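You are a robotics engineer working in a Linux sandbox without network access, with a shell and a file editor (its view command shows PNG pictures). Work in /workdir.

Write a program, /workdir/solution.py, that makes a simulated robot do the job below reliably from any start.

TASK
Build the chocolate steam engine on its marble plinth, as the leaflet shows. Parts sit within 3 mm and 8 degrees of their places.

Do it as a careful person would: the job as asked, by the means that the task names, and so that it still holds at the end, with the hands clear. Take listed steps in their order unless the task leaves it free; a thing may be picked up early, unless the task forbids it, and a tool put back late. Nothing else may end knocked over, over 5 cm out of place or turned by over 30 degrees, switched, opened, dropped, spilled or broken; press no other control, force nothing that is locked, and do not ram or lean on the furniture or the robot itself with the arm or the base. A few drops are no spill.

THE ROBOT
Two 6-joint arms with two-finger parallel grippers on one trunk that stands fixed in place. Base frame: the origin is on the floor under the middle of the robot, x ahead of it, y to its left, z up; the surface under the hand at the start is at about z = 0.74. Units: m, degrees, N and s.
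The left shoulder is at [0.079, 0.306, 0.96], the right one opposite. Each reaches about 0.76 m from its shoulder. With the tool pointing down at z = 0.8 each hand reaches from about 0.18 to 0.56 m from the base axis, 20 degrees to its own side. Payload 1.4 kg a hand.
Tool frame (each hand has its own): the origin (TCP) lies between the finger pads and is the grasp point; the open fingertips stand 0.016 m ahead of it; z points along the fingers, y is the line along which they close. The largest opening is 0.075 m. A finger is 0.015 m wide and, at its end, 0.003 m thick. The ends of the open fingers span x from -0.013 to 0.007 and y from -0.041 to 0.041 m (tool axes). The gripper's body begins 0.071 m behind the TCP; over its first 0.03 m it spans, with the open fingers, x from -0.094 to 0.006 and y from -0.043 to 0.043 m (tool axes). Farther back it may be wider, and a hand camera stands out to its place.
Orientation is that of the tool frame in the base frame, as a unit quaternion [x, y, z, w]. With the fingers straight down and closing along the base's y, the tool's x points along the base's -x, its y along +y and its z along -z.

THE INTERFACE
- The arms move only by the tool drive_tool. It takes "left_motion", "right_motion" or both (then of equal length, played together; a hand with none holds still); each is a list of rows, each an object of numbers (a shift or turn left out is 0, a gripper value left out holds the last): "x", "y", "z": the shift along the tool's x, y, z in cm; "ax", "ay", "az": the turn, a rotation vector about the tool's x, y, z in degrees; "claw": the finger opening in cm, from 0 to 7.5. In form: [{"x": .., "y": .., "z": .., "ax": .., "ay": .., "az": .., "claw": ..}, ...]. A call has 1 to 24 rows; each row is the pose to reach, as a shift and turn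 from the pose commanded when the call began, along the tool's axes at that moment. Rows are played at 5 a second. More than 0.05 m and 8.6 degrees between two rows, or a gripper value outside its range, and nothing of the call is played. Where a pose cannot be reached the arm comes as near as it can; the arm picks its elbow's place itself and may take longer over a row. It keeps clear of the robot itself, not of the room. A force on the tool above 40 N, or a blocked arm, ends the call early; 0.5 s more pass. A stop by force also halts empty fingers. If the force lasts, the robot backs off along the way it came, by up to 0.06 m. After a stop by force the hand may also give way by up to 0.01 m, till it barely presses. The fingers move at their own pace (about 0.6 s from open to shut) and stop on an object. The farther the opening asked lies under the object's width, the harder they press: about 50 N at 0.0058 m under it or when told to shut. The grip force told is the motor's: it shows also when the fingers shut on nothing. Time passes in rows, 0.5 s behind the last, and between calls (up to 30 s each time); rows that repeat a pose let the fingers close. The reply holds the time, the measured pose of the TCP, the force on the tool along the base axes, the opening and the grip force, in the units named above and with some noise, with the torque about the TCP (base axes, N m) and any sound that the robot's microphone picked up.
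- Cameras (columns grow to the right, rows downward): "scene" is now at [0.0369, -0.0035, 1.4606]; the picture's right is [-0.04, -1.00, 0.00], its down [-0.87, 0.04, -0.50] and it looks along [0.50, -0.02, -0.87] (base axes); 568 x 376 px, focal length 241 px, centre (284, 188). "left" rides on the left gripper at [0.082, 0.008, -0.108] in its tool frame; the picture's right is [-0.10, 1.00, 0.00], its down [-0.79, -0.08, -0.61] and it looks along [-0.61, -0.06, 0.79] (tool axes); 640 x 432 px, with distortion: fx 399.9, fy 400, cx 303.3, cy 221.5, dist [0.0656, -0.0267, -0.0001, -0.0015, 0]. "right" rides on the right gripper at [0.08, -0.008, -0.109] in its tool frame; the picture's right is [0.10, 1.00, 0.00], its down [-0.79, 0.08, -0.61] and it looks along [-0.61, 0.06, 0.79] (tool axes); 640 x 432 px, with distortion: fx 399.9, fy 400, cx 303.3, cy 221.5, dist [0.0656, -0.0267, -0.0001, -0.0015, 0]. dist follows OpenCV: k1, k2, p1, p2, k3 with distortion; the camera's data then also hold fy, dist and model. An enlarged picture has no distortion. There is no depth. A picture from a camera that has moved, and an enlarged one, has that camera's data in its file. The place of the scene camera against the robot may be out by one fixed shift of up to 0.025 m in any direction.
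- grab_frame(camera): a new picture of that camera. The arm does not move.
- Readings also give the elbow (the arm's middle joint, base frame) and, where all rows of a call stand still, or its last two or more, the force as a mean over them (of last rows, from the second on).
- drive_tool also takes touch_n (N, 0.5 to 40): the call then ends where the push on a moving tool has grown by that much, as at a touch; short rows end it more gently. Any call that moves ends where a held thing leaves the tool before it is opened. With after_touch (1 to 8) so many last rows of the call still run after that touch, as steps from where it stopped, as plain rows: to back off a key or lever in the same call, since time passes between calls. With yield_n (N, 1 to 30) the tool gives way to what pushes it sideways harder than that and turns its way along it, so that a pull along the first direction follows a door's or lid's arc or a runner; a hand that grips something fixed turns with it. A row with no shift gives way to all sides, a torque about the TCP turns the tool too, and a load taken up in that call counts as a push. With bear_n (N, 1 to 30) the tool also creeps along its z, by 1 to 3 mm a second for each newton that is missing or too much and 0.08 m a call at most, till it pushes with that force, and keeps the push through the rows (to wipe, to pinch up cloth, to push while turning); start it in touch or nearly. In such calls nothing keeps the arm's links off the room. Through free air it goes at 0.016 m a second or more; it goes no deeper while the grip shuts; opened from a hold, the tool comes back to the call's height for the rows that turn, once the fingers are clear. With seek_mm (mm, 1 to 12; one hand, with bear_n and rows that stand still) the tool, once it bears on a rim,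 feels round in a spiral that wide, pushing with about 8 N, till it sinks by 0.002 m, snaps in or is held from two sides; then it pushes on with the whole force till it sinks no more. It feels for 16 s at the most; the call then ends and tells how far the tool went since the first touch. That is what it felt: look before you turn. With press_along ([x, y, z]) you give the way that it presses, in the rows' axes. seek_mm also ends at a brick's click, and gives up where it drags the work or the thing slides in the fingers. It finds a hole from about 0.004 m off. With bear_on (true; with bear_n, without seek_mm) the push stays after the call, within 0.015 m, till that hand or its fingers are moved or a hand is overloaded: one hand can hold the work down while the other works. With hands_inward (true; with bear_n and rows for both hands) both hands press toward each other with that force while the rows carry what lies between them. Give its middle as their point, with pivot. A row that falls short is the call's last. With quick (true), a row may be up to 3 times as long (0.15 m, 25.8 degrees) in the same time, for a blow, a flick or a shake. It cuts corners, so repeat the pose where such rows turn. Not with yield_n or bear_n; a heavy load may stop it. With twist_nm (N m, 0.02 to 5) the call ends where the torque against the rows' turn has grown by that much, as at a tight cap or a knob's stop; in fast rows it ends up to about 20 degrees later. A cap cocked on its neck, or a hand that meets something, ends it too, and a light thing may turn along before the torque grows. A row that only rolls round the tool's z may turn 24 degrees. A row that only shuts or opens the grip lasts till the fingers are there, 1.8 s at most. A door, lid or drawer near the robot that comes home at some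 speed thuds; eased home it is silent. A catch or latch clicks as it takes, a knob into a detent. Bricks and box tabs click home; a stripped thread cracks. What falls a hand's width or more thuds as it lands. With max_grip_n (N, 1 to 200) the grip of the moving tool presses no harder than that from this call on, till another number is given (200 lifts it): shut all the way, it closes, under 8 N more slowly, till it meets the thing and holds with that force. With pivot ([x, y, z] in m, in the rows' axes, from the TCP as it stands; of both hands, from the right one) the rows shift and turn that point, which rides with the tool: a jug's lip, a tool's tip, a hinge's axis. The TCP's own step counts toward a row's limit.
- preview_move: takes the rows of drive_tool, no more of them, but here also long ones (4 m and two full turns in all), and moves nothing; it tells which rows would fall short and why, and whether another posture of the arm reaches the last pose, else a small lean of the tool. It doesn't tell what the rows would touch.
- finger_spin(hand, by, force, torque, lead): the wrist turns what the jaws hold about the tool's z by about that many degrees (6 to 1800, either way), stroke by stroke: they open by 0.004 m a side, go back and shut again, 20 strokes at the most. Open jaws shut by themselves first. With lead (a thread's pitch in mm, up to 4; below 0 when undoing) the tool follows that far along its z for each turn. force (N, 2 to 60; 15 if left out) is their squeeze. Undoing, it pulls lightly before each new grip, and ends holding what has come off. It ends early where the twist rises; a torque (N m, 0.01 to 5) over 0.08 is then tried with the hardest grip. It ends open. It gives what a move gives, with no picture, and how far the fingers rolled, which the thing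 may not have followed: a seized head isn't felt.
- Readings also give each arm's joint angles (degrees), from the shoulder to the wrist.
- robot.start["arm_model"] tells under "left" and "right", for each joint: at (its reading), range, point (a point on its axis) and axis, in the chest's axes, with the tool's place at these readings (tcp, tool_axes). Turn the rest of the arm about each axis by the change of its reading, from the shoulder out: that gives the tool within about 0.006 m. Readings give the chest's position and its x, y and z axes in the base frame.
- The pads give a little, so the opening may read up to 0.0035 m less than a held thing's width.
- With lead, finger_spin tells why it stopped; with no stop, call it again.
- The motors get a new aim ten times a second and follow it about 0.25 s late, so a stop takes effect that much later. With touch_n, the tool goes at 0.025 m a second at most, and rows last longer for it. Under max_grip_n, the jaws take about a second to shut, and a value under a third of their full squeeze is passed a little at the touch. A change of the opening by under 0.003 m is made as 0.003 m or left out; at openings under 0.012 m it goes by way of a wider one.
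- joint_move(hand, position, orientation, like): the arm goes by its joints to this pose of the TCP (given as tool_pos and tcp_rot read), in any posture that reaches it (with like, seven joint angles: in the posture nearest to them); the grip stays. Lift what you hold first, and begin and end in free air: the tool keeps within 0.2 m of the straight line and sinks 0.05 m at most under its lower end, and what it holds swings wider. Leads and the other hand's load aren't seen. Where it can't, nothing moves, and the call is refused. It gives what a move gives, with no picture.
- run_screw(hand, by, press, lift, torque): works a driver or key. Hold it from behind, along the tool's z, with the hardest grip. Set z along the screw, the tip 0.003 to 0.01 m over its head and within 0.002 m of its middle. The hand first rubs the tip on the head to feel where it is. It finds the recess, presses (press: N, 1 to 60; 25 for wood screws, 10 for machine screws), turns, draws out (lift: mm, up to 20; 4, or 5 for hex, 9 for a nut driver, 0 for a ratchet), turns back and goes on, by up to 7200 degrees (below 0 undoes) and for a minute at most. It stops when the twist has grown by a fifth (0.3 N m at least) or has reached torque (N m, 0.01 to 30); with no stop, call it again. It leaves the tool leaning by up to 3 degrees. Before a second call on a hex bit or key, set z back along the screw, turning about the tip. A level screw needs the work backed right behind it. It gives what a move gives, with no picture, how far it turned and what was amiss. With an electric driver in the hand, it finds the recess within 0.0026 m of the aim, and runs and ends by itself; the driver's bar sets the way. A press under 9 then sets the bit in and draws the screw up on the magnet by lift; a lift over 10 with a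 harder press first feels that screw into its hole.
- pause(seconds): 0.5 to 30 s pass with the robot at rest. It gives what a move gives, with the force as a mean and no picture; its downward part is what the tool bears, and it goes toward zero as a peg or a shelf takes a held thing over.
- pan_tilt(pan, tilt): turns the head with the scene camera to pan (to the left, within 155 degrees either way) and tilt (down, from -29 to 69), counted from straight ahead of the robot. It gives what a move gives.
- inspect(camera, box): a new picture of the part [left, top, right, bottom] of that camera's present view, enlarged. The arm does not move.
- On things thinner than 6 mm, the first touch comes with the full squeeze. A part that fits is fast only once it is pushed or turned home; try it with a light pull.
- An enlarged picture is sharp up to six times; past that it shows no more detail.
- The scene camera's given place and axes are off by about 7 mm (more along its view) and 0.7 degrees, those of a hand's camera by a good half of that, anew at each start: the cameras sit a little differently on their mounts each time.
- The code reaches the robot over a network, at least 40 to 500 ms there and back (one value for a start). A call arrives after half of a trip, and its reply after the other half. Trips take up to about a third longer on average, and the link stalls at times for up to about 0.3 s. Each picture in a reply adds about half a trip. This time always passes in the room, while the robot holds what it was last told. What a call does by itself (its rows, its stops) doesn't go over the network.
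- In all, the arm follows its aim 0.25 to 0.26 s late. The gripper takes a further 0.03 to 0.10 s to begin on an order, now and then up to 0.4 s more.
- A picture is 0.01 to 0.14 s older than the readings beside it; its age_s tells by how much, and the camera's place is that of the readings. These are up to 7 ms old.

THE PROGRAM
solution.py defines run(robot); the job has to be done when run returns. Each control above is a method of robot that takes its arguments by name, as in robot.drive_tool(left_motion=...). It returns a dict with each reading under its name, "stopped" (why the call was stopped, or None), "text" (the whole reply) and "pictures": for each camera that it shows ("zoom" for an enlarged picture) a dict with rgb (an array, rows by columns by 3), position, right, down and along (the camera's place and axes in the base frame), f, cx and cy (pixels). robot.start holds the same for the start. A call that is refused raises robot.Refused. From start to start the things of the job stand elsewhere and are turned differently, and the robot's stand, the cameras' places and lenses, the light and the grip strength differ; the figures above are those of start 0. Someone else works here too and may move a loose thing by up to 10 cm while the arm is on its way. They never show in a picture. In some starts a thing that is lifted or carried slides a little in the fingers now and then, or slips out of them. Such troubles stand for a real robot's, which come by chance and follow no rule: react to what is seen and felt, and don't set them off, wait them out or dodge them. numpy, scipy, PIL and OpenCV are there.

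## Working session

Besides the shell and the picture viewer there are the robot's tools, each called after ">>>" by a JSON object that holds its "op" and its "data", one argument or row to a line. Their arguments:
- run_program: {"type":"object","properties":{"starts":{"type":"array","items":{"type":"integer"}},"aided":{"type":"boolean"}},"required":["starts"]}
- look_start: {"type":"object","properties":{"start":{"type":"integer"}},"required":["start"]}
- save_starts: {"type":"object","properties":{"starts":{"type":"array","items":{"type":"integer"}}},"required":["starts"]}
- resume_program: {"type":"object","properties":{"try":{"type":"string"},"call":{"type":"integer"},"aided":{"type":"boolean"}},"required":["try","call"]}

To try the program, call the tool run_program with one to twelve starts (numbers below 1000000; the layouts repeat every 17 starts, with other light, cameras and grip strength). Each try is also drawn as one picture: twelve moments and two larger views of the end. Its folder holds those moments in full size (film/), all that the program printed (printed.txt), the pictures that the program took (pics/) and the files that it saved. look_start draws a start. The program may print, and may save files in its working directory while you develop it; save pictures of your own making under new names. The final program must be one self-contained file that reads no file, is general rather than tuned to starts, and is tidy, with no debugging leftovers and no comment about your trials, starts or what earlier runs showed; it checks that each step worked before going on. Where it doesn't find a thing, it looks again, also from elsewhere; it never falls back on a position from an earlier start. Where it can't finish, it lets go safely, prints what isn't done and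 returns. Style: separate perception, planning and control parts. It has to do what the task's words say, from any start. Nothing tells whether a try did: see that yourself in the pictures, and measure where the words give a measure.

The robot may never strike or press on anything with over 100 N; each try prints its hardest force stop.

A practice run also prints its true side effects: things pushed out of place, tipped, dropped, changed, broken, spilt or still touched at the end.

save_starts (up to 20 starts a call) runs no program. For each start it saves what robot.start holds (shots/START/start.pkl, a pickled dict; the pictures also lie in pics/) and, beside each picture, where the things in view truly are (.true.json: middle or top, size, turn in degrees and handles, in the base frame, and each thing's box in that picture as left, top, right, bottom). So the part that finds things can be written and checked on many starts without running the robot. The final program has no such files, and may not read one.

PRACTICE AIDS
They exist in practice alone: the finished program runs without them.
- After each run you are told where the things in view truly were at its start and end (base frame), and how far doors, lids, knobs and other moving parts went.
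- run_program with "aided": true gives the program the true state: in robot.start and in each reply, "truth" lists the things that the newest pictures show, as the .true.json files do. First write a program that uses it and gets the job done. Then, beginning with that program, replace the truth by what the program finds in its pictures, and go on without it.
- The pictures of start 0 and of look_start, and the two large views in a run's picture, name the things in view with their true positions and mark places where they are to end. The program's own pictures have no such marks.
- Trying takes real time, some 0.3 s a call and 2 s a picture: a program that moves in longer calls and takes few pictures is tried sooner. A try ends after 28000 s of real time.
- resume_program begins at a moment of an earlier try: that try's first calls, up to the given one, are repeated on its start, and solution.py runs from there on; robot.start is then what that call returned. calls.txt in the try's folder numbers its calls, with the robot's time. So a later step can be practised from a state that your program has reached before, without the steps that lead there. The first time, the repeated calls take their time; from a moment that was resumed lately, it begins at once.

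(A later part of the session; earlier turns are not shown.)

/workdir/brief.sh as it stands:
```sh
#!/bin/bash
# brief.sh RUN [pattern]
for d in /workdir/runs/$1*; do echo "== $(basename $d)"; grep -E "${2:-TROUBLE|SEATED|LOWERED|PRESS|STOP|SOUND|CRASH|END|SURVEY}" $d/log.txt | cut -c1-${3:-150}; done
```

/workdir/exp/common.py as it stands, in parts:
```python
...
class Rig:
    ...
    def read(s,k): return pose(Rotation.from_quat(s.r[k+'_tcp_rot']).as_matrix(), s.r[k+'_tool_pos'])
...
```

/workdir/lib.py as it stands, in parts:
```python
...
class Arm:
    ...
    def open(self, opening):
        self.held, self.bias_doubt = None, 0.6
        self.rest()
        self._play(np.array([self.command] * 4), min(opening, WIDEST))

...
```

>>> {"op": "run_program", "data": {
  "starts": [146,145,155,143,153,142,140,151]
}}

```text
start 146: the program ran to its end; ended at 1932 s after 1138 calls; force stops 0; side effects: none; picture: runs/065_start146/film.png
truly, at the start (base frame, m): marble track plinth middle [0.482, 0.037, 0.774], turned -93.0 degrees; chocolate wheelset middle [0.37, 0.12, 0.757], turned 48.0 degrees; chocolate wheelset middle [0.519, 0.424, 0.763], turned 0.0 degrees; chocolate wheelset middle [0.28, 0.4, 0.757], turned 148.0 degrees; chocolate footplate middle [0.634, 0.207, 0.755], turned 86.0 degrees; chocolate boiler middle [0.742, 0.397, 0.768], turned -53.0 degrees; chocolate funnel middle [0.476, -0.438, 0.751], turned -167.0 degrees; steam dome middle [0.27, -0.232, 0.751], turned -17.0 degrees; sand dome middle [0.354, -0.159, 0.748], turned 162.0 degrees; chocolate lamp middle [0.638, -0.099, 0.75], turned -14.0 degrees; chocolate cab middle [0.812, -0.222, 0.768], turned 149.0 degrees; cab roof middle [0.336, 0.513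, 0.749], turned -173.0 degrees; coal bunker middle [0.622, -0.02, 0.752], turned 108.0 degrees; coal truffle middle [0.506, -0.258, 0.758], turned 139.0 degrees; coal truffle middle [0.599, -0.241, 0.758], turned 107.0 degrees; parts board middle [0.52, -0.284, 0.743], turned -88.0 degrees
truly, at the end (base frame, m): marble track plinth middle [0.482, 0.037, 0.774], turned -93.0 degrees; chocolate wheelset middle [0.479, -0.019, 0.782], turned 87.0 degrees; chocolate wheelset middle [0.485, 0.092, 0.782], turned 87.0 degrees; chocolate wheelset middle [0.483, 0.045, 0.782], turned -92.0 degrees; chocolate footplate middle [0.482, 0.04, 0.81], turned -92.0 degrees; chocolate boiler middle [0.483, 0.07, 0.838], turned -93.0 degrees; chocolate funnel middle [0.485, 0.103, 0.876], turned 53.0 degrees; steam dome middle [0.484, 0.072, 0.869], turned -20.0 degrees; sand dome middle [0.482, 0.044, 0.866], turned -140.0 degrees; chocolate lamp middle [0.485, 0.129, 0.82], turned 100.0 degrees; chocolate cab middle [0.481, -0.003, 0.838], turned 88.0 degrees; cab roof middle [0.482, -0.003, 0.869], turned 88.0 degrees; coal bunker middle [0.479, -0.043, 0.822], turned 88.0 degrees; coal truffle middle [0.466, -0.042, 0.835], turned 150.0 degrees; coal truffle middle [0.491, -0.041, 0.835], turned 136.0 degrees
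Trouble: the bunker has slipped out of the fingers.
The engine is built.

start 145: the program ran to its end; ended at 1727 s after 1072 calls; force stops 0; side effects: none; picture: runs/065_start145/film.png
truly, at the start (base frame, m): marble track plinth middle [0.393, 0.166, 0.774], turned 6.0 degrees; chocolate wheelset middle [0.737, 0.466, 0.757], turned 117.0 degrees; chocolate wheelset middle [0.422, 0.483, 0.763], turned -5.0 degrees; chocolate wheelset middle [0.404, 0.321, 0.76], turned -90.0 degrees; chocolate footplate middle [0.534, 0.437, 0.755], turned -83.0 degrees; chocolate boiler middle [0.581, 0.136, 0.768], turned 93.0 degrees; chocolate funnel middle [0.47, -0.275, 0.764], turned 60.0 degrees; steam dome middle [0.728, -0.137, 0.751], turned 49.0 degrees; sand dome middle [0.372, -0.216, 0.751], turned 23.0 degrees; chocolate lamp middle [0.451, -0.027, 0.75], turned -164.0 degrees; chocolate cab middle [0.472, 0.04, 0.768], turned 39.0 degrees; cab roof middle [0.638, 0.452, 0.755], turned -78.0 degrees; coal bunker middle [0.453, -0.123, 0.758], turned -175.0 degrees; coal truffle middle [0.552, -0.005, 0.752], turned 85.0 degrees; coal truffle middle [0.442, -0.344, 0.758], turned -95.0 degrees; parts board middle [0.505, -0.244, 0.743], turned -91.0 degrees
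truly, at the end (base frame, m): marble track plinth middle [0.393, 0.166, 0.774], turned 6.0 degrees; chocolate wheelset middle [0.386, 0.166, 0.782], turned -174.0 degrees; chocolate wheelset middle [0.337, 0.161, 0.782], turned 6.0 degrees; chocolate wheelset middle [0.449, 0.172, 0.782], turned 6.0 degrees; chocolate footplate middle [0.389, 0.165, 0.81], turned 6.0 degrees; chocolate boiler middle [0.359, 0.162, 0.838], turned 6.0 degrees; chocolate funnel middle [0.327, 0.159, 0.876], turned 81.0 degrees; steam dome middle [0.357, 0.162, 0.869], turned -124.0 degrees; sand dome middle [0.387, 0.165, 0.866], turned -49.0 degrees; chocolate lamp middle [0.301, 0.155, 0.82], turned -24.0 degrees; chocolate cab middle [0.432, 0.169, 0.838], turned -175.0 degrees; cab roof middle [0.432, 0.169, 0.869], turned -175.0 degrees; coal bunker middle [0.471, 0.175, 0.822], turned -174.0 degrees; coal truffle middle [0.469, 0.187, 0.835], turned -46.0 degrees; coal truffle middle [0.47, 0.163, 0.835], turned 156.0 degrees
Trouble: the sand dome doesn't sit in its place.
The engine is built.

start 155: the program ran to its end; ended at 1502 s after 1076 calls; force stops 0; side effects: none; picture: runs/065_start155/film.png
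truly, at the start (base frame, m): marble track plinth middle [0.478, 0.095, 0.774], turned 92.0 degrees; chocolate wheelset middle [0.498, 0.376, 0.763], turned 31.0 degrees; chocolate wheelset middle [0.596, 0.446, 0.763], turned -179.0 degrees; chocolate wheelset middle [0.345, 0.466, 0.757], turned 163.0 degrees; chocolate footplate middle [0.76, 0.412, 0.754], turned -171.0 degrees; chocolate boiler middle [0.387, 0.284, 0.768], turned 93.0 degrees; chocolate funnel middle [0.531, -0.181, 0.764], turned -173.0 degrees; steam dome middle [0.535, -0.42, 0.751], turned -57.0 degrees; sand dome middle [0.493, -0.07, 0.754], turned 54.0 degrees; chocolate lamp middle [0.515, -0.328, 0.756], turned -120.0 degrees; chocolate cab middle [0.46, -0.153, 0.771], turned 115.0 degrees; cab roof middle [0.638, 0.517, 0.755], turned -94.0 degrees; coal bunker middle [0.753, -0.148, 0.756], turned -117.0 degrees; coal truffle middle [0.769, -0.295, 0.752], turned 161.0 degrees; coal truffle middle [0.646, -0.349, 0.749], turned 176.0 degrees; parts board middle [0.603, 0.398, 0.745], turned -90.0 degrees
truly, at the end (base frame, m): marble track plinth middle [0.478, 0.095, 0.774], turned 92.0 degrees; chocolate wheelset middle [0.478, 0.086, 0.782], turned -88.0 degrees; chocolate wheelset middle [0.476, 0.151, 0.782], turned -87.0 degrees; chocolate wheelset middle [0.479, 0.038, 0.782], turned 92.0 degrees; chocolate footplate middle [0.478, 0.091, 0.81], turned 92.0 degrees; chocolate boiler middle [0.479, 0.061, 0.838], turned 92.0 degrees; chocolate funnel middle [0.48, 0.029, 0.876], turned 175.0 degrees; steam dome middle [0.478, 0.058, 0.869], turned 143.0 degrees; sand dome middle [0.478, 0.087, 0.866], turned 44.0 degrees; chocolate lamp middle [0.481, 0.003, 0.82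], turned 71.0 degrees; chocolate cab middle [0.476, 0.133, 0.838], turned 92.0 degrees; cab roof middle [0.477, 0.133, 0.869], turned -88.0 degrees; coal bunker middle [0.475, 0.174, 0.822], turned -88.0 degrees; coal truffle middle [0.462, 0.174, 0.835], turned 167.0 degrees; coal truffle middle [0.486, 0.176, 0.835], turned 14.0 degrees
The engine is built.

start 143: the program ran to its end; ended at 2714 s after 1658 calls; force stops 0; side effects: none; picture: runs/065_start143/film.png
truly, at the start (base frame, m): marble track plinth middle [0.517, 0.033, 0.774], turned -7.0 degrees; chocolate wheelset middle [0.489, 0.54, 0.757], turned -34.0 degrees; chocolate wheelset middle [0.532, 0.151, 0.757], turned -87.0 degrees; chocolate wheelset middle [0.424, 0.432, 0.757], turned -156.0 degrees; chocolate footplate middle [0.392, 0.241, 0.749], turned -121.0 degrees; chocolate boiler middle [0.777, 0.425, 0.773], turned -116.0 degrees; chocolate funnel middle [0.589, -0.346, 0.764], turned -7.0 degrees; steam dome middle [0.654, -0.309, 0.757], turned 105.0 degrees; sand dome middle [0.512, -0.076, 0.748], turned -89.0 degrees; chocolate lamp middle [0.452, -0.104, 0.75], turned 73.0 degrees; chocolate cab middle [0.723, 0.035, 0.768], turned 22.0 degrees; cab roof middle [0.745, 0.307, 0.755], turned -16.0 degrees; coal bunker middle [0.496, -0.254, 0.758], turned 71.0 degrees; coal truffle middle [0.779, -0.38, 0.752], turned -91.0 degrees; coal truffle middle [0.511, -0.18, 0.758], turned 157.0 degrees; parts board middle [0.641, 0.342, 0.745], turned -91.0 degrees
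truly, at the end (base frame, m): marble track plinth middle [0.482, 0.032, 0.774], turned 14.0 degrees; chocolate wheelset middle [0.536, 0.045, 0.782], turned 13.0 degrees; chocolate wheelset middle [0.429, 0.018, 0.782], turned -167.0 degrees; chocolate wheelset middle [0.475, 0.03, 0.782], turned -166.0 degrees; chocolate footplate middle [0.479, 0.031, 0.81], turned 14.0 degrees; chocolate boiler middle [0.45, 0.025, 0.838], turned 14.0 degrees; chocolate funnel middle [0.419, 0.017, 0.876], turned 38.0 degrees; steam dome middle [0.448, 0.025, 0.869], turned -166.0 degrees; sand dome middle [0.476, 0.031, 0.866], turned -105.0 degrees; chocolate lamp middle [0.392, 0.01, 0.82], turned -89.0 degrees; chocolate cab middle [0.521, 0.042, 0.838], turned -166.0 degrees; cab roof middle [0.522, 0.042, 0.869], turned -166.0 degrees; coal bunker middle [0.559, 0.051, 0.822], turned -166.0 degrees; coal truffle middle [0.562, 0.041, 0.835], turned -47.0 degrees; coal truffle middle [0.557, 0.065, 0.835], turned 36.0 degrees
Trouble: the cab has slipped out of the fingers.
Trouble: the cab has slipped out of the fingers.
The engine is built.

start 153: the program ran to its end; ended at 1495 s after 1064 calls; force stops 0; side effects: none; picture: runs/065_start153/film.png
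truly, at the start (base frame, m): marble track plinth middle [0.492, -0.061, 0.774], turned -99.0 degrees; chocolate wheelset middle [0.56, 0.29, 0.763], turned -113.0 degrees; chocolate wheelset middle [0.287, 0.057, 0.757], turned -167.0 degrees; chocolate wheelset middle [0.332, 0.334, 0.757], turned -22.0 degrees; chocolate footplate middle [0.678, 0.377, 0.755], turned -7.0 degrees; chocolate boiler middle [0.669, 0.073, 0.768], turned 153.0 degrees; chocolate funnel middle [0.646, -0.517, 0.758], turned -164.0 degrees; steam dome middle [0.605, -0.163, 0.751], turned 129.0 degrees; chocolate lamp middle [0.379, -0.262, 0.75], turned 96.0 degrees; chocolate cab middle [0.572, -0.379, 0.774], turned 86.0 degrees; cab roof middle [0.675, 0.283, 0.755], turned 143.0 degrees; coal bunker middle [0.513, -0.453, 0.758], turned -93.0 degrees; coal truffle middle [0.346, -0.347, 0.752], turned 6.0 degrees; coal truffle middle [0.464, -0.35, 0.758], turned -68.0 degrees; parts board middle [0.578, 0.271, 0.745], turned -88.0 degrees
truly, at the end (base frame, m): marble track plinth middle [0.492, -0.061, 0.774], turned -99.0 degrees; chocolate wheelset middle [0.499, -0.006, 0.782], turned -99.0 degrees; chocolate wheelset middle [0.484, -0.116, 0.782], turned -99.0 degrees; chocolate wheelset middle [0.494, -0.053, 0.782], turned 81.0 degrees; chocolate footplate middle [0.492, -0.057, 0.81], turned -98.0 degrees; chocolate boiler middle [0.495, -0.028, 0.838], turned -98.0 degrees; chocolate funnel middle [0.499, 0.004, 0.876], turned -143.0 degrees; steam dome middle [0.495, -0.025, 0.869], turned 151.0 degrees; sand dome middle [0.492, -0.055, 0.866], turned -106.0 degrees; chocolate lamp middle [0.504, 0.032, 0.82], turned 12.0 degrees; chocolate cab middle [0.487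, -0.1, 0.838], turned -98.0 degrees; cab roof middle [0.488, -0.1, 0.869], turned 82.0 degrees; coal bunker middle [0.481, -0.14, 0.822], turned 82.0 degrees; coal truffle middle [0.492, -0.142, 0.835], turned 78.0 degrees; coal truffle middle [0.469, -0.138, 0.835], turned 133.0 degrees
Trouble: the sand dome has moved.
The engine is built.

start 142: the program ran to its end; ended at 1323 s after 894 calls; force stops 0; side effects: none; picture: runs/065_start142/film.png
truly, at the start (base frame, m): marble track plinth middle [0.472, 0.061, 0.774], turned -6.0 degrees; chocolate wheelset middle [0.294, 0.486, 0.757], turned -156.0 degrees; chocolate wheelset middle [0.483, 0.19, 0.76], turned -170.0 degrees; chocolate wheelset middle [0.355, 0.205, 0.757], turned 105.0 degrees; chocolate footplate middle [0.53, 0.349, 0.755], turned -90.0 degrees; chocolate boiler middle [0.388, 0.337, 0.772], turned 110.0 degrees; chocolate funnel middle [0.623, -0.223, 0.764], turned -159.0 degrees; steam dome middle [0.427, -0.407, 0.751], turned 54.0 degrees; sand dome middle [0.448, -0.354, 0.749], turned -169.0 degrees; chocolate lamp middle [0.415, -0.209, 0.756], turned 80.0 degrees; chocolate cab middle [0.549, -0.047, 0.773], turned -76.0 degrees; cab roof middle [0.717, 0.47, 0.749], turned -118.0 degrees; coal bunker middle [0.491, -0.258, 0.758], turned -164.0 degrees; coal truffle middle [0.521, -0.125, 0.758], turned -60.0 degrees; coal truffle middle [0.535, -0.376, 0.752], turned -14.0 degrees; parts board middle [0.53, 0.345, 0.745], turned -90.0 degrees
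truly, at the end (base frame, m): marble track plinth middle [0.388, 0.04, 0.774], turned -6.0 degrees; chocolate wheelset middle [0.444, 0.035, 0.782], turned 174.0 degrees; chocolate wheelset middle [0.379, 0.041, 0.782], turned 174.0 degrees; chocolate wheelset middle [0.333, 0.045, 0.782], turned 174.0 degrees; chocolate footplate middle [0.383, 0.04, 0.81], turned -6.0 degrees; chocolate boiler middle [0.353, 0.042, 0.838], turned -6.0 degrees; chocolate funnel middle [0.321, 0.045, 0.876], turned -115.0 degrees; steam dome middle [0.351, 0.043, 0.869], turned 78.0 degrees; sand dome middle [0.379, 0.04, 0.866], turned -21.0 degrees; chocolate lamp middle [0.294, 0.049, 0.82], turned -32.0 degrees; chocolate cab middle [0.425, 0.035, 0.838], turned -6.0 degrees; cab roof middle [0.425, 0.036, 0.869], turned 174.0 degrees; coal bunker middle [0.466, 0.032, 0.822], turned -5.0 degrees; coal truffle middle [0.465, 0.02, 0.835], turned 115.0 degrees; coal truffle middle [0.466, 0.043, 0.835], turned 24.0 degrees
Trouble: the engine is not where it was.
The engine is built.

start 140: the program ran to its end; ended at 1719 s after 1124 calls; force stops 0; side effects: none; picture: runs/065_start140/film.png
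truly, at the start (base frame, m): marble track plinth middle [0.641, 0.089, 0.774], turned 89.0 degrees; chocolate wheelset middle [0.499, 0.217, 0.757], turned 42.0 degrees; chocolate wheelset middle [0.537, 0.122, 0.757], turned -152.0 degrees; chocolate wheelset middle [0.328, 0.295, 0.757], turned -167.0 degrees; chocolate footplate middle [0.701, 0.398, 0.755], turned -15.0 degrees; chocolate boiler middle [0.35, 0.119, 0.768], turned -125.0 degrees; chocolate funnel middle [0.466, -0.253, 0.764], turned -95.0 degrees; steam dome middle [0.459, -0.152, 0.757], turned 118.0 degrees; sand dome middle [0.594, -0.092, 0.754], turned 176.0 degrees; chocolate lamp middle [0.418, -0.211, 0.75], turned 103.0 degrees; chocolate cab middle [0.514, -0.348, 0.774], turned 106.0 degrees; cab roof middle [0.66, 0.521, 0.755], turned 147.0 degrees; coal bunker middle [0.739, -0.251, 0.755], turned 114.0 degrees; coal truffle middle [0.499, 0.178, 0.752], turned -170.0 degrees; coal truffle middle [0.549, -0.253, 0.758], turned 42.0 degrees; parts board middle [0.588, -0.22, 0.743], turned -85.0 degrees
truly, at the end (base frame, m): marble track plinth middle [0.62, 0.076, 0.774], turned 66.0 degrees; chocolate wheelset middle [0.643, 0.128, 0.782], turned 66.0 degrees; chocolate wheelset middle [0.597, 0.024, 0.782], turned -114.0 degrees; chocolate wheelset middle [0.618, 0.069, 0.782], turned -114.0 degrees; chocolate footplate middle [0.618, 0.072, 0.81], turned 66.0 degrees; chocolate boiler middle [0.606, 0.044, 0.838], turned 66.0 degrees; chocolate funnel middle [0.594, 0.015, 0.876], turned -73.0 degrees; steam dome middle [0.605, 0.042, 0.869], turned 126.0 degrees; sand dome middle [0.616, 0.069, 0.866], turned 166.0 degrees; chocolate lamp middle [0.582, -0.009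, 0.82], turned 123.0 degrees; chocolate cab middle [0.636, 0.11, 0.838], turned -114.0 degrees; cab roof middle [0.637, 0.111, 0.869], turned 66.0 degrees; coal bunker middle [0.652, 0.147, 0.822], turned 66.0 degrees; coal truffle middle [0.641, 0.153, 0.835], turned 43.0 degrees; coal truffle middle [0.663, 0.142, 0.835], turned -116.0 degrees
The engine is built.

start 151: the program ran to its end; ended at 1279 s after 952 calls; force stops 0; side effects: none; picture: runs/065_start151/film.png
truly, at the start (base frame, m): marble track plinth middle [0.534, -0.046, 0.774], turned -94.0 degrees; chocolate wheelset middle [0.295, 0.271, 0.757], turned -57.0 degrees; chocolate wheelset middle [0.334, -0.004, 0.757], turned -12.0 degrees; chocolate footplate middle [0.543, 0.263, 0.755], turned -89.0 degrees; chocolate boiler middle [0.64, -0.024, 0.768], turned -84.0 degrees; chocolate funnel middle [0.37, -0.354, 0.758], turned 1.0 degrees; steam dome middle [0.672, -0.198, 0.754], turned -142.0 degrees; sand dome middle [0.646, -0.15, 0.748], turned -72.0 degrees; chocolate lamp middle [0.594, -0.422, 0.756], turned 158.0 degrees; chocolate cab middle [0.488, -0.29, 0.774], turned -94.0 degrees; cab roof middle [0.345, 0.14, 0.749], turned -41.0 degrees; coal bunker middle [0.479, -0.492, 0.756], turned -154.0 degrees; coal truffle middle [0.551, -0.494, 0.749], turned -7.0 degrees; coal truffle middle [0.451, -0.23, 0.758], turned -166.0 degrees; parts board middle [0.561, -0.343, 0.743], turned -90.0 degrees; parts board middle [0.543, 0.259, 0.745], turned -89.0 degrees
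truly, at the end (base frame, m): marble track plinth middle [0.534, -0.046, 0.774], turned -94.0 degrees; chocolate wheelset middle [0.537, 0.011, 0.782], turned 86.0 degrees; chocolate wheelset middle [0.53, -0.101, 0.782], turned 86.0 degrees; chocolate wheelset middle [0.534, -0.037, 0.782], turned 86.0 degrees; chocolate footplate middle [0.534, -0.041, 0.81], turned -94.0 degrees; chocolate boiler middle [0.536, -0.01, 0.838], turned -93.0 degrees; chocolate funnel middle [0.538, 0.022, 0.876], turned 42.0 degrees; steam dome middle [0.536, -0.008, 0.869], turned -132.0 degrees; sand dome middle [0.535, -0.037, 0.866], turned -74.0 degrees; chocolate lamp middle [0.539, 0.048, 0.82], turned 114.0 degrees; chocolate cab middle [0.531, -0.084, 0.838], turned -94.0 degrees; cab roof middle [0.532, -0.085, 0.869], turned -94.0 degrees; coal bunker middle [0.529, -0.124, 0.822], turned -93.0 degrees; coal truffle middle [0.542, -0.126, 0.835], turned -124.0 degrees; coal truffle middle [0.516, -0.123, 0.835], turned 116.0 degrees
The engine is built.
```

```bash
cd /workdir; ./brief.sh 065 "TROUBLE|CRASH|STOP|SOUND|END|SLIDE|STROKE|DRIFTS|STRAIGHTEN" 140; cat > tmp/off.py <<'E'
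import numpy as np,sys
NOM=dict(w=[(-56.2,0),(-8.1,0),(56.2,0)],f=[(-4.1,0)],b=[(-34,0)],fu=[(-66.5,0)],st=[(-36.3,0)],sa=[(-7.1,0)],l=[(-93.7,0)],c=[(38.9,0)],r=[(38.9,0)],bu=[(79,0)],t=[(79,12.3),(79,-12.3)])
ORDER='w w w f b fu st sa l c r bu t t'.split()
for line in open('/workdir/tmp/truth.txt'):
    v=line.split()
    if not v: continue
    n=v[0]; v=np.array(v[1:],float); P,a=v[:2],np.radians(v[2]); pts=v[3:].reshape(-1,2)
    best=None
    for aa in np.r_[a+np.radians(np.linspace(-.5,.5,5)),a+np.pi+np.radians(np.linspace(-.5,.5,5))]:
        R=np.array([[np.cos(aa),np.sin(aa)],[-np.sin(aa),np.cos(aa)]])
        d=[min(np.linalg.norm(R@(p-P)-q) for q in NOM[k]) for k,p in zip(ORDER,pts)]
        s=sum(x*x for x in d[:3])+(1e6 if d[4]>20 else 0)
        if best is None or s<best[0]: best=(s,d)
    print(n,' '.join(f'{k}{x:.1f}' for k,x in zip(ORDER,best[1])))
E
cat > tmp/truth.txt <<'E'
146 482 37 -93 479 -19 485 92 483 45 482 40 483 70 485 103 484 72 482 44 485 129 481 -3 482 -3 479 -43 466 -42 491 -41
145 393 166 6 386 166 337 161 449 172 389 165 359 162 327 159 357 162 387 165 301 155 432 169 432 169 471 175 469 187 470 163
155 478 95 92 478 86 476 151 479 38 478 91 479 61 480 29 478 58 478 87 481 3 476 133 477 133 475 174 462 174 486 176
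143 482 32 14 536 45 429 18 475 30 479 31 450 25 419 17 448 25 476 31 392 10 521 42 522 42 559 51 562 41 557 65
153 492 -61 -99 499 -6 484 -116 494 -53 492 -57 495 -28 499 4 495 -25 492 -55 504 32 487 -100 488 -100 481 -140 492 -142 469 -138
142 388 40 -6 444 35 379 41 333 45 383 40 353 42 321 45 351 43 379 40 294 49 425 35 425 36 466 32 465 20 466 43
140 620 76 66 643 128 597 24 618 69 618 72 606 44 594 15 605 42 616 69 582 -9 636 110 637 111 652 147 641 153 663 142
151 534 -46 -94 537 11 530 -101 534 -37 534 -41 536 -10 538 22 536 -8 535 -37 539 48 531 -84 532 -85 529 -124 542 -126 516 -123
E
python3 -c "exec(open('tmp/off.py').read())"
```

```text
== 065_start140
[  46] SLIDE plinth left cost 28.2 w16 (651,108,796) 45v yaw178
[1124] DRIFTS whe 1.1 whe 0.7 whe 1.4 foo 0.9 boi 0.9 bun 1.0 cab 0.5 lam 1.2 fun 1.1 ste 1.5 san 1.5 tru 0.7 tru 1.4 roo 0.8
[1124] END open [] cpu 201
== 065_start142
[  46] TROUBLE the engine is not where it was
[ 894] DRIFTS whe 1.3 whe 0.4 whe 0.7 foo 0.1 boi 1.5 bun 0.2 cab 1.3 lam 1.0 fun 1.1 ste 1.5 san 1.7 tru 0.4 tru 0.2 roo 1.8
[ 894] END open [] cpu 112
== 065_start143
[  48] SLIDE plinth left cost 0.7 w28 (489,49,797) 15v yaw174
[ 539] STOP stopped in row 6 (left hand): the held thing left the tool; the commanded pose is now the measured one []
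[ 539] TROUBLE the cab has slipped out of the fingers
[ 611] STOP stopped in row 7 (left hand): the held thing left the tool; the commanded pose is now the measured one []
[ 611] TROUBLE the cab has slipped out of the fingers
[ 981] STOP stopped in row 2 (right hand): the held thing left the tool; the commanded pose is now the measured one []
[ 981] TROUBLE the part has slipped in the fingers
[1080] STRAIGHTEN truffle [1.7 2. -0.] 2.6
[1089] SLIDE truffle left cost 14.0 w20+10 (564,84,850) 30v yaw-91
[1132] STRAIGHTENED truffle [1.4 1. -0.] 1.7
[1138] STROKE truffle (790,-366,740) 2^ yaw-0 r 735 (782,-363,773) 60v yaw-95 tip [4. -0.4 13.6] q [-1.1 85.2 39.1 -2. -5. -88.9] pull [-44.
[1273] STRAIGHTEN truffle [1.9 2.1 -0.] 2.9
[1282] SLIDE truffle None
[1282] STRAIGHTENED truffle [2.2 2.4 -0.] 3.3
[1282] STRAIGHTEN truffle [1.8 1.8 -0.] 2.6
[1291] SLIDE truffle None
[1291] STRAIGHTENED truffle [2.1 2. -0.] 2.9
[1432] STRAIGHTEN roof [1.7 1.8 -0.] 2.4
[1441] SLIDE roof left cost 3.7 w48+10 (526,61,885) 30v yaw104
[1470] STRAIGHTENED roof [1.8 1.8 -0.] 2.5
[1519] STRAIGHTEN truffle [2.2 2.4 -0.] 3.3
[1528] SLIDE truffle None
[1528] STRAIGHTENED truffle [2. 2.5 -0.] 3.2
[1571] STRAIGHTEN roof [1.8 2.6 -0.] 3.2
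[1580] SLIDE roof left cost 4.2 w48+10 (526,61,885) 30v yaw104
[1607] STRAIGHTENED roof [2. 1.1 -0.] 2.2
[1658] DRIFTS whe 0.6 whe 0.8 whe 0.9 foo 0.9 boi 1.4 bun 1.5 cab 1.8 lam 1.0 fun 1.7 ste 2.0 san 1.3 tru 2.8 tru 2.5 roo 2.5
[1658] END open [] cpu 349
== 065_start145
[ 929] TROUBLE the sand dome doesn't sit in its place
[1072] DRIFTS whe 0.6 whe 1.4 whe 0.8 foo 0.6 boi 0.7 bun 0.9 cab 0.8 lam 0.9 fun 0.5 ste 0.6 san 1.2 tru 1.8 tru 1.7 roo 1.5
[1072] END open [] cpu 161
== 065_start146
[ 346] STOP stopped in row 6 (right hand): the held thing left the tool; the commanded pose is now the measured one []
[ 346] TROUBLE the bunker has slipped out of the fingers
[ 509] STROKE cab (817,-219,741) 1^ yaw149 r 758 (803,-218,802) 70v yaw-84 tip [0. 0. 27.5] q [10.1 87.2 36.9 -13.6 -3.1 -89.] pull [-44.7 -
[ 800] STRAIGHTEN funnel [2.5 -1.8 0.] 3.1
[ 809] SLIDE funnel left cost 0.2 w26+10 (486,109,895) 15v yaw133
[ 835] STRAIGHTENED funnel [-0. -0.4 0.] 0.6
[ 953] STOP stopped in row 2 (right hand): the held thing left the tool; the commanded pose is now the measured one []
[ 953] TROUBLE the part has slipped out of the fingers
[1138] DRIFTS whe 0.9 whe 0.4 whe 1.2 foo 1.3 boi 1.0 bun 1.0 cab 1.0 lam 1.8 fun 0.9 ste 0.6 san 0.8 tru 1.9 tru 0.8 roo 1.4
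[1138] END open [] cpu 167
== 065_start151
[ 829] STOP stopped in row 2 (right hand): the held thing left the tool; the commanded pose is now the measured one []
[ 829] TROUBLE the part has slipped in the fingers
[ 952] DRIFTS whe 1.1 whe 1.0 whe 0.5 foo 0.3 boi 1.2 bun 0.9 cab 0.6 lam 1.3 fun 1.3 ste 1.2 san 1.7 tru 1.5 tru 0.7 roo 1.2
[ 952] END open [] cpu 133
== 065_start153
[ 670] STROKE sand dome (713,-33,740) 0^ yaw-0 r 705 (700,-37,770) 50v yaw-116 tip [-2.5 -1. 10.4] q [26.9 85.2 24.3 20.6 -4.7 -28.9] pull [
[ 700] STROKE sand dome (714,-30,740) 0^ yaw-0 r 707 (700,-34,769) 50v yaw-116 tip [-3.3 -1.4 10.4] q [27.1 85.8 22.9 21.3 -4.7 -28.9] pull 
[ 727] STROKE sand dome (716,-28,740) 1^ yaw-0 r 710 (711,-32,769) 45v yaw113 tip [3.3 1.4 10.4] q [20.4 87.3 23.3 24.4 0.3 86.6] pull [-41.
[ 788] TROUBLE the sand dome has moved
[ 957] STRAIGHTEN truffle [2.5 0.4 -0.] 2.7
[ 966] SLIDE truffle right cost 8.9 w20+10 (501,-156,851) 0v yaw127
[ 995] STRAIGHTENED truffle [1. 0.3 -0.] 1.4
[1064] DRIFTS whe 0.8 whe 0.7 whe 0.7 foo 0.3 boi 1.7 bun 1.4 cab 1.5 lam 2.3 fun 2.2 ste 1.7 san 1.8 tru 1.4 tru 1.3 roo 2.0
[1064] END open [] cpu 148
== 065_start155
[ 856] STROKE truffle (775,-300,740) 1^ yaw-0 r 715 (768,-298,775) 50v yaw-90 tip [4. 0. 13.6] q [6.5 82.3 36.1 12.4 -7.3 -88.] pull [-22.5 
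[ 948] STOP stopped in row 2 (left hand): the held thing left the tool; the commanded pose is now the measured one []
[ 948] TROUBLE the part has slipped in the fingers
[1076] DRIFTS whe 1.2 whe 1.1 whe 0.4 foo 0.6 boi 0.9 bun 1.2 cab 0.9 lam 1.3 fun 0.9 ste 1.0 san 0.8 tru 2.1 tru 1.4 roo 0.5
[1076] END open [] cpu 191
146 w0.2 w1.1 w0.5 f1.1 b1.3 fu0.9 st1.2 sa0.4 l2.8 c1.7 r2.5 bu1.9 t1.1 t2.0
145 w1.3 w0.4 w0.6 f0.6 b0.8 fu0.7 st0.5 sa1.1 l2.4 c0.8 r0.8 bu1.6 t1.9 t3.3
155 w0.9 w0.6 w0.9 f0.1 b0.1 fu0.5 st1.2 sa0.9 l1.8 c1.3 r0.9 bu0.9 t1.7 t2.8
143 w1.0 w1.5 w0.9 f1.0 b1.7 fu2.0 st2.3 sa1.2 l1.3 c1.4 r2.3 bu0.6 t1.5 t2.2
153 w1.4 w0.7 w0.8 f0.6 b2.1 fu2.9 st2.4 sa1.5 l1.9 c0.9 r1.8 bu1.1 t1.2 t1.1
142 w0.4 w1.0 w1.0 f1.0 b1.7 fu1.6 st1.0 sa2.0 l0.7 c2.1 r1.7 bu0.8 t0.5 t2.5
140 w0.7 w0.7 w1.3 f0.4 b0.9 fu0.8 st0.9 sa1.2 l0.8 c1.6 r1.5 bu1.3 t0.5 t1.4
151 w1.0 w1.2 w1.0 f0.9 b2.1 fu1.6 st1.8 sa2.0 l0.9 c1.0 r0.4 bu0.9 t0.7 t1.4
```

```bash
cd /workdir; awk -F'[][]' '$2+0>=650 && $2+0<=830' runs/065_start153/log.txt | cut -c1-190 | grep -vE "verdict|travel|OPEN" | head -90; ls runs/065_start153/state0[67]*; grep -h -A14 "STROKE" runs/0[3-6]*/log.txt | grep -E "STROKE|identified" | grep -A1 "STROKE \(sand\|truf\|lamp\|steam\|roof\|bunk\)" | grep -v "^--" | sed 's/ q \[[^]]*\]//' | cut -c7-150
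```

```text
[ 651] look113 d=0.4mm 0.1deg sup 0.94  held 0.91/113 [-0.1 -0. 0.1 -0.1 0.4 -0.]
[ 652] line miss [-0.7 -0.2 -3.9] 0.5 F=[0. 1. -0.]
[ 654] PRESS -2.5 went [-0.2 -1.8 -7.2] F=[1. 1. -0.]
[ 656] line miss [-1. -0.8 -1.5] 0.2 F=[2. 0. 1.]
[ 659] look114 d=0.1mm 0.0deg sup 0.95  held 0.81/74 [-0. -0.1 -0. 0. -0. 0.]
[ 659] LOWERED True [-0.8 0.4 1.1] 0.3
[ 662] line miss [-0.4 0.5 1.5] 0.2 F=[-1. -0. -1.]
[ 665] look115 d=2.2mm 0.2deg sup 0.94  
[ 665] SEATED True steam dome [-0.4 0.7 0.] 0.3
[ 665] PLAN sand dome (712,-31,740) 0^ yaw-0 -> r cost 18.4/12 w18 seat10 (493,-70,878) 50v yaw-159 from (705,-37,760) 52v yaw-120 1s
[ 670] look116 d=2.0mm 0.2deg sup 0.69 roof:0.17/28 
[ 670] identified sand dome [0.3 -1.9 0.1] 0.8 views 1
[ 670] PLAN sand dome (713,-33,740) 0^ yaw-0 -> r cost 17.0/11 w18 seat10 (493,-70,878) 50v yaw-159 from (705,-39,760) 53v yaw-120 1s
[ 670] STROKE sand dome (713,-33,740) 0^ yaw-0 r 705 (700,-37,770) 50v yaw-116 tip [-2.5 -1. 10.4] q [26.9 85.2 24.3 20.6 -4.7 -28.9] pull [-41.7 -17. 0.]
[ 675] look117 d=0.7mm 0.3deg sup 0.80  
[ 677] line miss [0.9 1.2 4.2] 0.6 F=[0. -1. -1.]
[ 680] look118 d=0.9mm 0.1deg sup 0.74 boar:0.54/165 
[ 682] line miss [-1. -0.3 -4.5] 0.4 F=[-0. -1. 0.]
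[ 684] PRESS -2.5 went [-7.7 -4. -14.5] F=[-0. -1. 0.]
[ 686] line miss [2. 1. 4.9] 0.5 F=[3. 0. 1.]
[ 688] line miss [-0.8 -0. -1.1] 0.2 F=[0. -0. -0.]
[ 696] look119 d=1.1mm 0.2deg sup 0.89  
[ 696] identified sand dome [43.7 14.6 -0.2] 0.7 views 1
[ 696] PLAN sand dome (713,-33,740) 0^ yaw-0 -> r cost 17.3/11 w18 seat10 (493,-70,878) 50v yaw-159 from (706,-39,760) 53v yaw-120 1s
[ 700] look120 d=1.8mm 0.2deg sup 0.79  
[ 700] identified sand dome [0.2 3.7 -0.4] 0.5 views 1
[ 700] PLAN sand dome (714,-30,740) 0^ yaw-0 -> r cost 18.3/12 w18 seat10 (493,-70,878) 50v yaw-159 from (706,-35,759) 53v yaw-120 1s
[ 700] STROKE sand dome (714,-30,740) 0^ yaw-0 r 707 (700,-34,769) 50v yaw-116 tip [-3.3 -1.4 10.4] q [27.1 85.8 22.9 21.3 -4.7 -28.9] pull [-41.6 -17.2 0.]
[ 704] look121 d=1.9mm 0.5deg sup 0.82  
[ 706] line miss [-1.4 -0.8 -3.9] 0.4 F=[-2. -0. -0.]
[ 709] look122 d=1.3mm 0.1deg sup 0.80  
[ 710] line miss [-1.5 -0.2 -0.8] 0.5 F=[-1. 0. 0.]
[ 712] PRESS -2.5 went [-9.8 -3.1 -16.2] F=[-1. -0. 1.]
[ 713] line miss [-3.6 -1.3 1.1] 1.2 F=[3. 1. 1.]
[ 716] line miss [1.6 1.8 4.1] 0.6 F=[0. 0. -0.]
[ 723] look123 d=0.5mm 0.1deg sup 0.90  
[ 723] identified sand dome [43.8 15. -0.7] 0.7 views 1
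[ 723] PLAN sand dome (716,-32,740) 0^ yaw-0 -> r cost 19.4/12 w18 seat10 (492,-70,878) 53v yaw-159 from (707,-37,760) 54v yaw-150 1s
[ 727] look124 d=1.3mm 0.4deg sup 0.77  
[ 727] identified sand dome [0.4 4.4 -0.3] 0.8 views 1
[ 727] PLAN sand dome (716,-28,740) 1^ yaw-0 -> r cost 20.6/14 w18 seat10 (493,-70,878) 50v yaw-159 from (709,-34,759) 54v yaw-106 1s
[ 727] STROKE sand dome (716,-28,740) 1^ yaw-0 r 710 (711,-32,769) 45v yaw113 tip [3.3 1.4 10.4] q [20.4 87.3 23.3 24.4 0.3 86.6] pull [-41.6 -17.2 0.]
[ 733] look125 d=0.6mm 0.0deg sup 0.90  
[ 734] line miss [-0.9 0.2 -2.4] 0.6 F=[0. 0. 0.]
[ 737] look126 d=0.6mm 0.0deg sup 0.91  
[ 738] line miss [0.5 -0.1 -1.] 0.2 F=[-0. -0. 1.]
[ 740] PRESS -2.5 went [-2. -1.4 -3.] F=[-1. -1. 1.]
[ 742] line miss [6.4 2.2 15.8] 2.2 F=[2. 1. 0.]
[ 745] line miss [0.7 0.6 3.9] 0.4 F=[0. -0. -1.]
[ 754] look127 d=0.6mm 0.1deg sup 0.81  
[ 754] identified sand dome [20.8 11.9 0.5] 90.5 views 1
[ 754] PLAN sand dome (703,-31,749) 89v yaw-68 -> r cost 13.5/10 w18 seat10 (503,-76,883) 42v yaw96 from (685,-39,758) 47v yaw-135 1s
[ 758] look128 d=2.0mm 0.3deg sup 0.87  
[ 762] look129 d=0.6mm 0.1deg sup 0.82  
[ 762] identified sand dome [0. -0.4 -0.3] 0.9 views 2
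[ 762] PLAN sand dome (703,-31,749) 89v yaw-69 -> r cost 13.4/10 w18 seat10 (502,-72,881) 39v yaw97 from (687,-40,754) 50v yaw-134 1s
[ 768] look130 d=1.7mm 0.1deg sup 0.71  
[ 773] look131 d=1.6mm 0.2deg sup 0.82  
[ 773] identified sand dome [0.2 2.7 -1.] 0.5 views 2
[ 777] look132 d=1.0mm 0.1deg sup 0.66 boar:0.54/225 
[ 778] line miss [-0.9 0.2 1.4] 0.1 F=[-7. -3. 1.]
[ 781] look133 d=1.3mm 0.1deg sup 0.56 boar:0.54/189 
[ 782] line miss [-0.7 -0.1 -1.3] 0.2 F=[-5. -3. 1.]
[ 785] settle False n=3 to [-1.6 0.3 -1.3] 0.6
[ 788] look134 d=1.4mm 0.2deg sup 0.48 boar:0.54/187 sand:0.28/131 
[ 788] TROUBLE the sand dome has moved
[ 789] line miss [0.7 0.7 3.2] 0.6 F=[2. 1. -0.]
[ 800] ENGINE moved 0.0
[ 800] FORGOT ['board']
[ 800] SURVEY135 missing []
[ 800] PLAN sand dome (705,-29,747) 89v yaw-70 -> r cost 17.4/14 w18 seat10 (502,-76,881) 39v yaw97 from (689,-36,756) 50v yaw-120 1s
[ 805] look136 d=1.2mm 0.4deg sup 0.80  
[ 809] look137 d=1.1mm 0.3deg sup 0.60 foot:0.24/131 
[ 809] identified sand dome [-1. -3.7 2.7] 1.0 views 2
[ 809] PLAN sand dome (704,-32,750) 90v yaw-68 -> r cost 15.2/12 w18 seat10 (502,-76,881) 36v yaw98 from (687,-39,758) 51v yaw-130 1s
[ 813] look138 d=0.9mm 0.1deg sup 0.67 boar:0.53/200 
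[ 817] look139 d=0.5mm 0.3deg sup 0.79  
[ 817] identified sand dome [-0.8 1.5 -0.4] 0.5 views 2
[ 822] look140 d=0.9mm 0.3deg sup 0.66 boar:0.52/206 
[ 823] line miss [0.3 -0.1 0.3] 0.4 F=[-3. -2. 1.]
[ 826] look141 d=0.6mm 0.1deg sup 0.66 boar:0.51/204 
[ 827] line miss [-0.4 0.4 0.2] 0.3 F=[-2. -0. 0.]
[ 830] look142 d=0.4mm 0.2deg sup 0.54 sand:0.42/125 boar:0.47/192 
runs/065_start153/state0602.pkl
runs/065_start153/state0628.pkl
runs/065_start153/state0665.pkl
runs/065_start153/state0696.pkl
runs/065_start153/state0723.pkl
runs/065_start153/state0754.pkl
 STROKE truffle (772,-298,740) 2^ yaw-0 r 713 (764,-296,775) 50v yaw-90 tip [4. 0. 13.6] pull [-22.4 -39. 0.]
 identified truffle [22.2 35.8 -0.4] 0.5 views 1
 STROKE truffle (775,-299,740) 6^ yaw-0 r 717 (769,-301,775) 50v yaw90 tip [4.1 0. 13.6] pull [-22.5 -39. 0.]
 identified truffle [21.8 43.4 0.5] 3.5 views 1
 STROKE truffle (771,-299,740) 1^ yaw-0 r 712 (764,-297,775) 50v yaw-90 tip [4. 0. 13.6] pull [-22.5 -39. 0.]
 identified truffle [23.3 36.5 -0.3] 0.3 views 1
 STROKE truffle (791,-388,740) 1^ yaw-0 r 736 (782,-385,773) 60v yaw-97 tip [3.9 -0.5 13.6] pull [-44.7 5.4 0.]
 identified truffle [0.9 -5.3 -0.4] 1.8 views 1
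 STROKE truffle (502,73,827) 3^ yaw70 r 505 (495,75,866) 30v yaw89 tip [-0.9 0.4 13.6] pull [-40.1 20.5 0.]
 STROKE roof (804,225,742) 1^ yaw15 r 736 (804,227,769) 65v yaw-96 tip [12.8 -1.3 11.3] pull [-44.8 4.5 0.]
 identified roof [2. -3.4 -0.] 0.7 views 1
 STROKE sand dome (709,-20,740) 1^ yaw0 r 705 (698,-24,770) 50v yaw-115 tip [-1.7 -0.7 10.4] pull [-41.3 -17.8 0.]
 identified sand dome [43.1 19.4 0.4] 0.5 views 1
 STROKE sand dome (711,-17,740) 1^ yaw0 r 708 (706,-22,769) 45v yaw113 tip [3.3 1.4 10.4] pull [-41.3 -17.9 0.]
 identified sand dome [39.6 18.7 0.3] 0.8 views 1
 STROKE sand dome (709,-17,740) 1^ yaw0 r 706 (698,-21,769) 50v yaw-115 tip [-1.6 -0.7 10.4] pull [-41.3 -18. 0.]
 identified sand dome [41.5 18.9 0.8] 0.6 views 1
 STROKE truffle (791,-390,741) 2^ yaw141 r 737 (782,-387,774) 60v yaw-97 tip [3.9 -0.5 13.6] pull [-44.7 5.5 0.]
 identified truffle [-1.6 -5.8 -0.4] 2.4 views 1
 STROKE sand dome (699,-22,740) 1^ yaw0 r 704 (689,-25,770) 50v yaw-115 tip [0. 0. 10.4] pull [-41.3 -18. 0.]
 identified sand dome [41.1 18. 0.3] 0.8 views 1
 STROKE sand dome (699,-21,740) 1^ yaw0 r 704 (689,-24,770) 50v yaw-114 tip [-0. 0. 10.4] pull [-41.2 -18. 0.]
 identified sand dome [41.8 17.8 -0.5] 0.7 views 1
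 STROKE sand dome (699,-20,740) 1^ yaw0 r 704 (689,-24,770) 50v yaw-114 tip [0. 0. 10.4] pull [-41.2 -18. 0.]
 identified sand dome [42.5 17.5 -0.2] 0.6 views 1
 STROKE bunker (767,-134,742) 6^ yaw67 r 720 (768,-132,774) 55v yaw-77 tip [12.4 2.9 11.3] pull [-43.8 -10.3 0.]
 identified bunker [15.5 -0.2 2.1] 6.9 views 1
 STROKE truffle (781,-283,740) 2^ yaw-0 r 714 (774,-281,775) 50v yaw-89 tip [4. 0.1 13.6] pull [-21.6 -39.5 0.]
 identified truffle [-1.4 15.5 0.] 1.0 views 2
 STROKE truffle (797,-324,748) 89^ yaw14 r 727 (787,-310,768) 55v yaw-91 tip [4.6 -0.1 11.6] pull [-35. -28.3 0.]
 identified truffle [29.4 23.7 2.1] 0.4 views 2
 STROKE truffle (795,-325,748) 88^ yaw18 r 725 (785,-311,769) 55v yaw-91 tip [4.8 -0.1 11.6] pull [-35. -28.3 0.]
 identified truffle [34.1 26. 0.7] 2.5 views 2
 STROKE truffle (795,-325,748) 88^ yaw18 r 725 (785,-312,769) 55v yaw-91 tip [4.8 -0.1 11.6] pull [-35. -28.3 0.]
 identified truffle [39.9 27.9 0.2] 1.0 views 2
 STROKE truffle (797,-328,749) 89^ yaw16 r 727 (786,-314,770) 55v yaw-91 tip [4.8 -0.1 11.6] pull [-42.6 -14.5 0.]
 identified truffle [39.7 11.4 -0.5] 2.5 views 2
 STROKE truffle (796,-329,748) 90^ yaw10 r 727 (787,-315,768) 55v yaw-91 tip [4.6 -0.1 11.6] pull [-42.6 -14.4 0.]
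 STROKE cab (820,-167,737) 3^ yaw159 r 776 (794,-175,798) 75v yaw100 tip [-12.1 -2.1 29.5] pull [-29.1 -34.4 0.]
 STROKE bunker (765,-139,744) 7^ yaw63 r 716 (766,-137,776) 55v yaw-77 tip [12.4 2.8 11.3] pull [-13.3 -43. 0.]
 identified bunker [3.5 7.7 0.1] 3.7 views 1
 STROKE truffle (783,-289,740) 1^ yaw0 r 714 (775,-287,776) 50v yaw-89 tip [4. 0.1 13.6] pull [-21.9 -39.3 0.]
 identified truffle [23.7 0.9 -2.3] 86.5 views 1
 STROKE truffle (784,-337,749) 89^ yaw-18 r 719 (780,-323,769) 55v yaw-92 tip [4.2 -0.1 11.6] pull [-42.8 -13.9 0.]
 identified truffle [32.4 42.8 2.2] 170.5 views 2
 STROKE truffle (777,-286,750) 89^ yaw156 r 702 (765,-295,771) 50v yaw-90 tip [5.2 0. 11.6] pull [-22.3 -39.1 0.]
 identified truffle [23.6 38.7 -0.6] 1.1 views 1
 STROKE truffle (781,-335,750) 89^ yaw108 r 715 (777,-321,770) 50v yaw-92 tip [4.2 -0.1 10.6] pull [-42.8 -14. 0.]
 identified truffle [36.2 11.7 0.7] 1.8 views 1
 STROKE truffle (774,-334,750) 89^ yaw100 r 708 (770,-320,772) 50v yaw-92 tip [4.2 -0.1 11.6] pull [-35.4 -27.8 0.]
 identified truffle [44.2 22.6 -0.9] 4.4 views 1
 STROKE truffle (785,-337,750) 90^ yaw159 r 718 (779,-323,770) 55v yaw-92 tip [4.1 -0.1 11.6] pull [-45. 1.6 0.]
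 identified truffle [56.6 -5.2 1.3] 0.5 views 2
 STROKE truffle (793,-342,750) 89^ yaw104 r 726 (787,-328,771) 55v yaw-92 tip [4.1 -0.2 11.6] pull [-45. 1.8 0.]
 identified truffle [33.6 -3.3 -0.1] 1.2 views 1
 STROKE truffle (784,-338,750) 90v yaw-147 r 716 (778,-328,771) 50v yaw88 tip [4.1 -0.1 11.6] pull [-45. 1.6 0.]
 identified truffle [36.9 2.5 -0.2] 0.9 views 1
 STROKE roof (787,258,743) 0^ yaw17 r 733 (787,260,771) 65v yaw-107 tip [12.7 -0.7 11.3] pull [-44.9 2.6 0.]
 identified roof [0.6 -4.1 -1.3] 2.0 views 1
 STROKE sand dome (712,-23,741) 1^ yaw-0 r 707 (706,-28,770) 45v yaw113 tip [3.3 1.4 10.4] pull [-41.4 -17.6 0.]
 identified sand dome [7.9 6.5 0.1] 0.5 views 1
 STROKE truffle (795,-372,740) 3^ yaw-0 r 737 (787,-369,773) 60v yaw-96 tip [4. -0.4 13.6] pull [-44.8 4.4 0.]
 identified truffle [-2.7 -3.4 -0.2] 3.1 views 1
 STROKE roof (800,232,742) 1^ yaw16 r 734 (797,234,769) 60v yaw-95 tip [9.6 -0.9 11.3] pull [-44.8 4.1 0.]
 identified roof [6.4 -3. 0.7] 1.2 views 1
 STROKE truffle (777,-294,741) 1^ yaw177 r 715 (770,-293,776) 50v yaw-90 tip [4. 0. 13.6] pull [-22.2 -39.1 0.]
 identified truffle [-3.7 11.1 -0.4] 1.5 views 1
 STROKE truffle (790,-366,740) 2^ yaw-0 r 735 (782,-363,773) 60v yaw-95 tip [4. -0.4 13.6] pull [-44.8 4. 0.]
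 identified truffle [-0.2 -4.4 -0.1] 1.5 views 1
 STROKE sand dome (713,-33,740) 0^ yaw-0 r 705 (700,-37,770) 50v yaw-116 tip [-2.5 -1. 10.4] pull [-41.7 -17. 0.]
 identified sand dome [43.7 14.6 -0.2] 0.7 views 1
 STROKE sand dome (714,-30,740) 0^ yaw-0 r 707 (700,-34,769) 50v yaw-116 tip [-3.3 -1.4 10.4] pull [-41.6 -17.2 0.]
 identified sand dome [43.8 15. -0.7] 0.7 views 1
 STROKE sand dome (716,-28,740) 1^ yaw-0 r 710 (711,-32,769) 45v yaw113 tip [3.3 1.4 10.4] pull [-41.6 -17.2 0.]
 identified sand dome [20.8 11.9 0.5] 90.5 views 1
 STROKE truffle (775,-300,740) 1^ yaw-0 r 715 (768,-298,775) 50v yaw-90 tip [4. 0. 13.6] pull [-22.5 -39. 0.]
 identified truffle [-5.2 13.5 -0.1] 0.8 views 2
```

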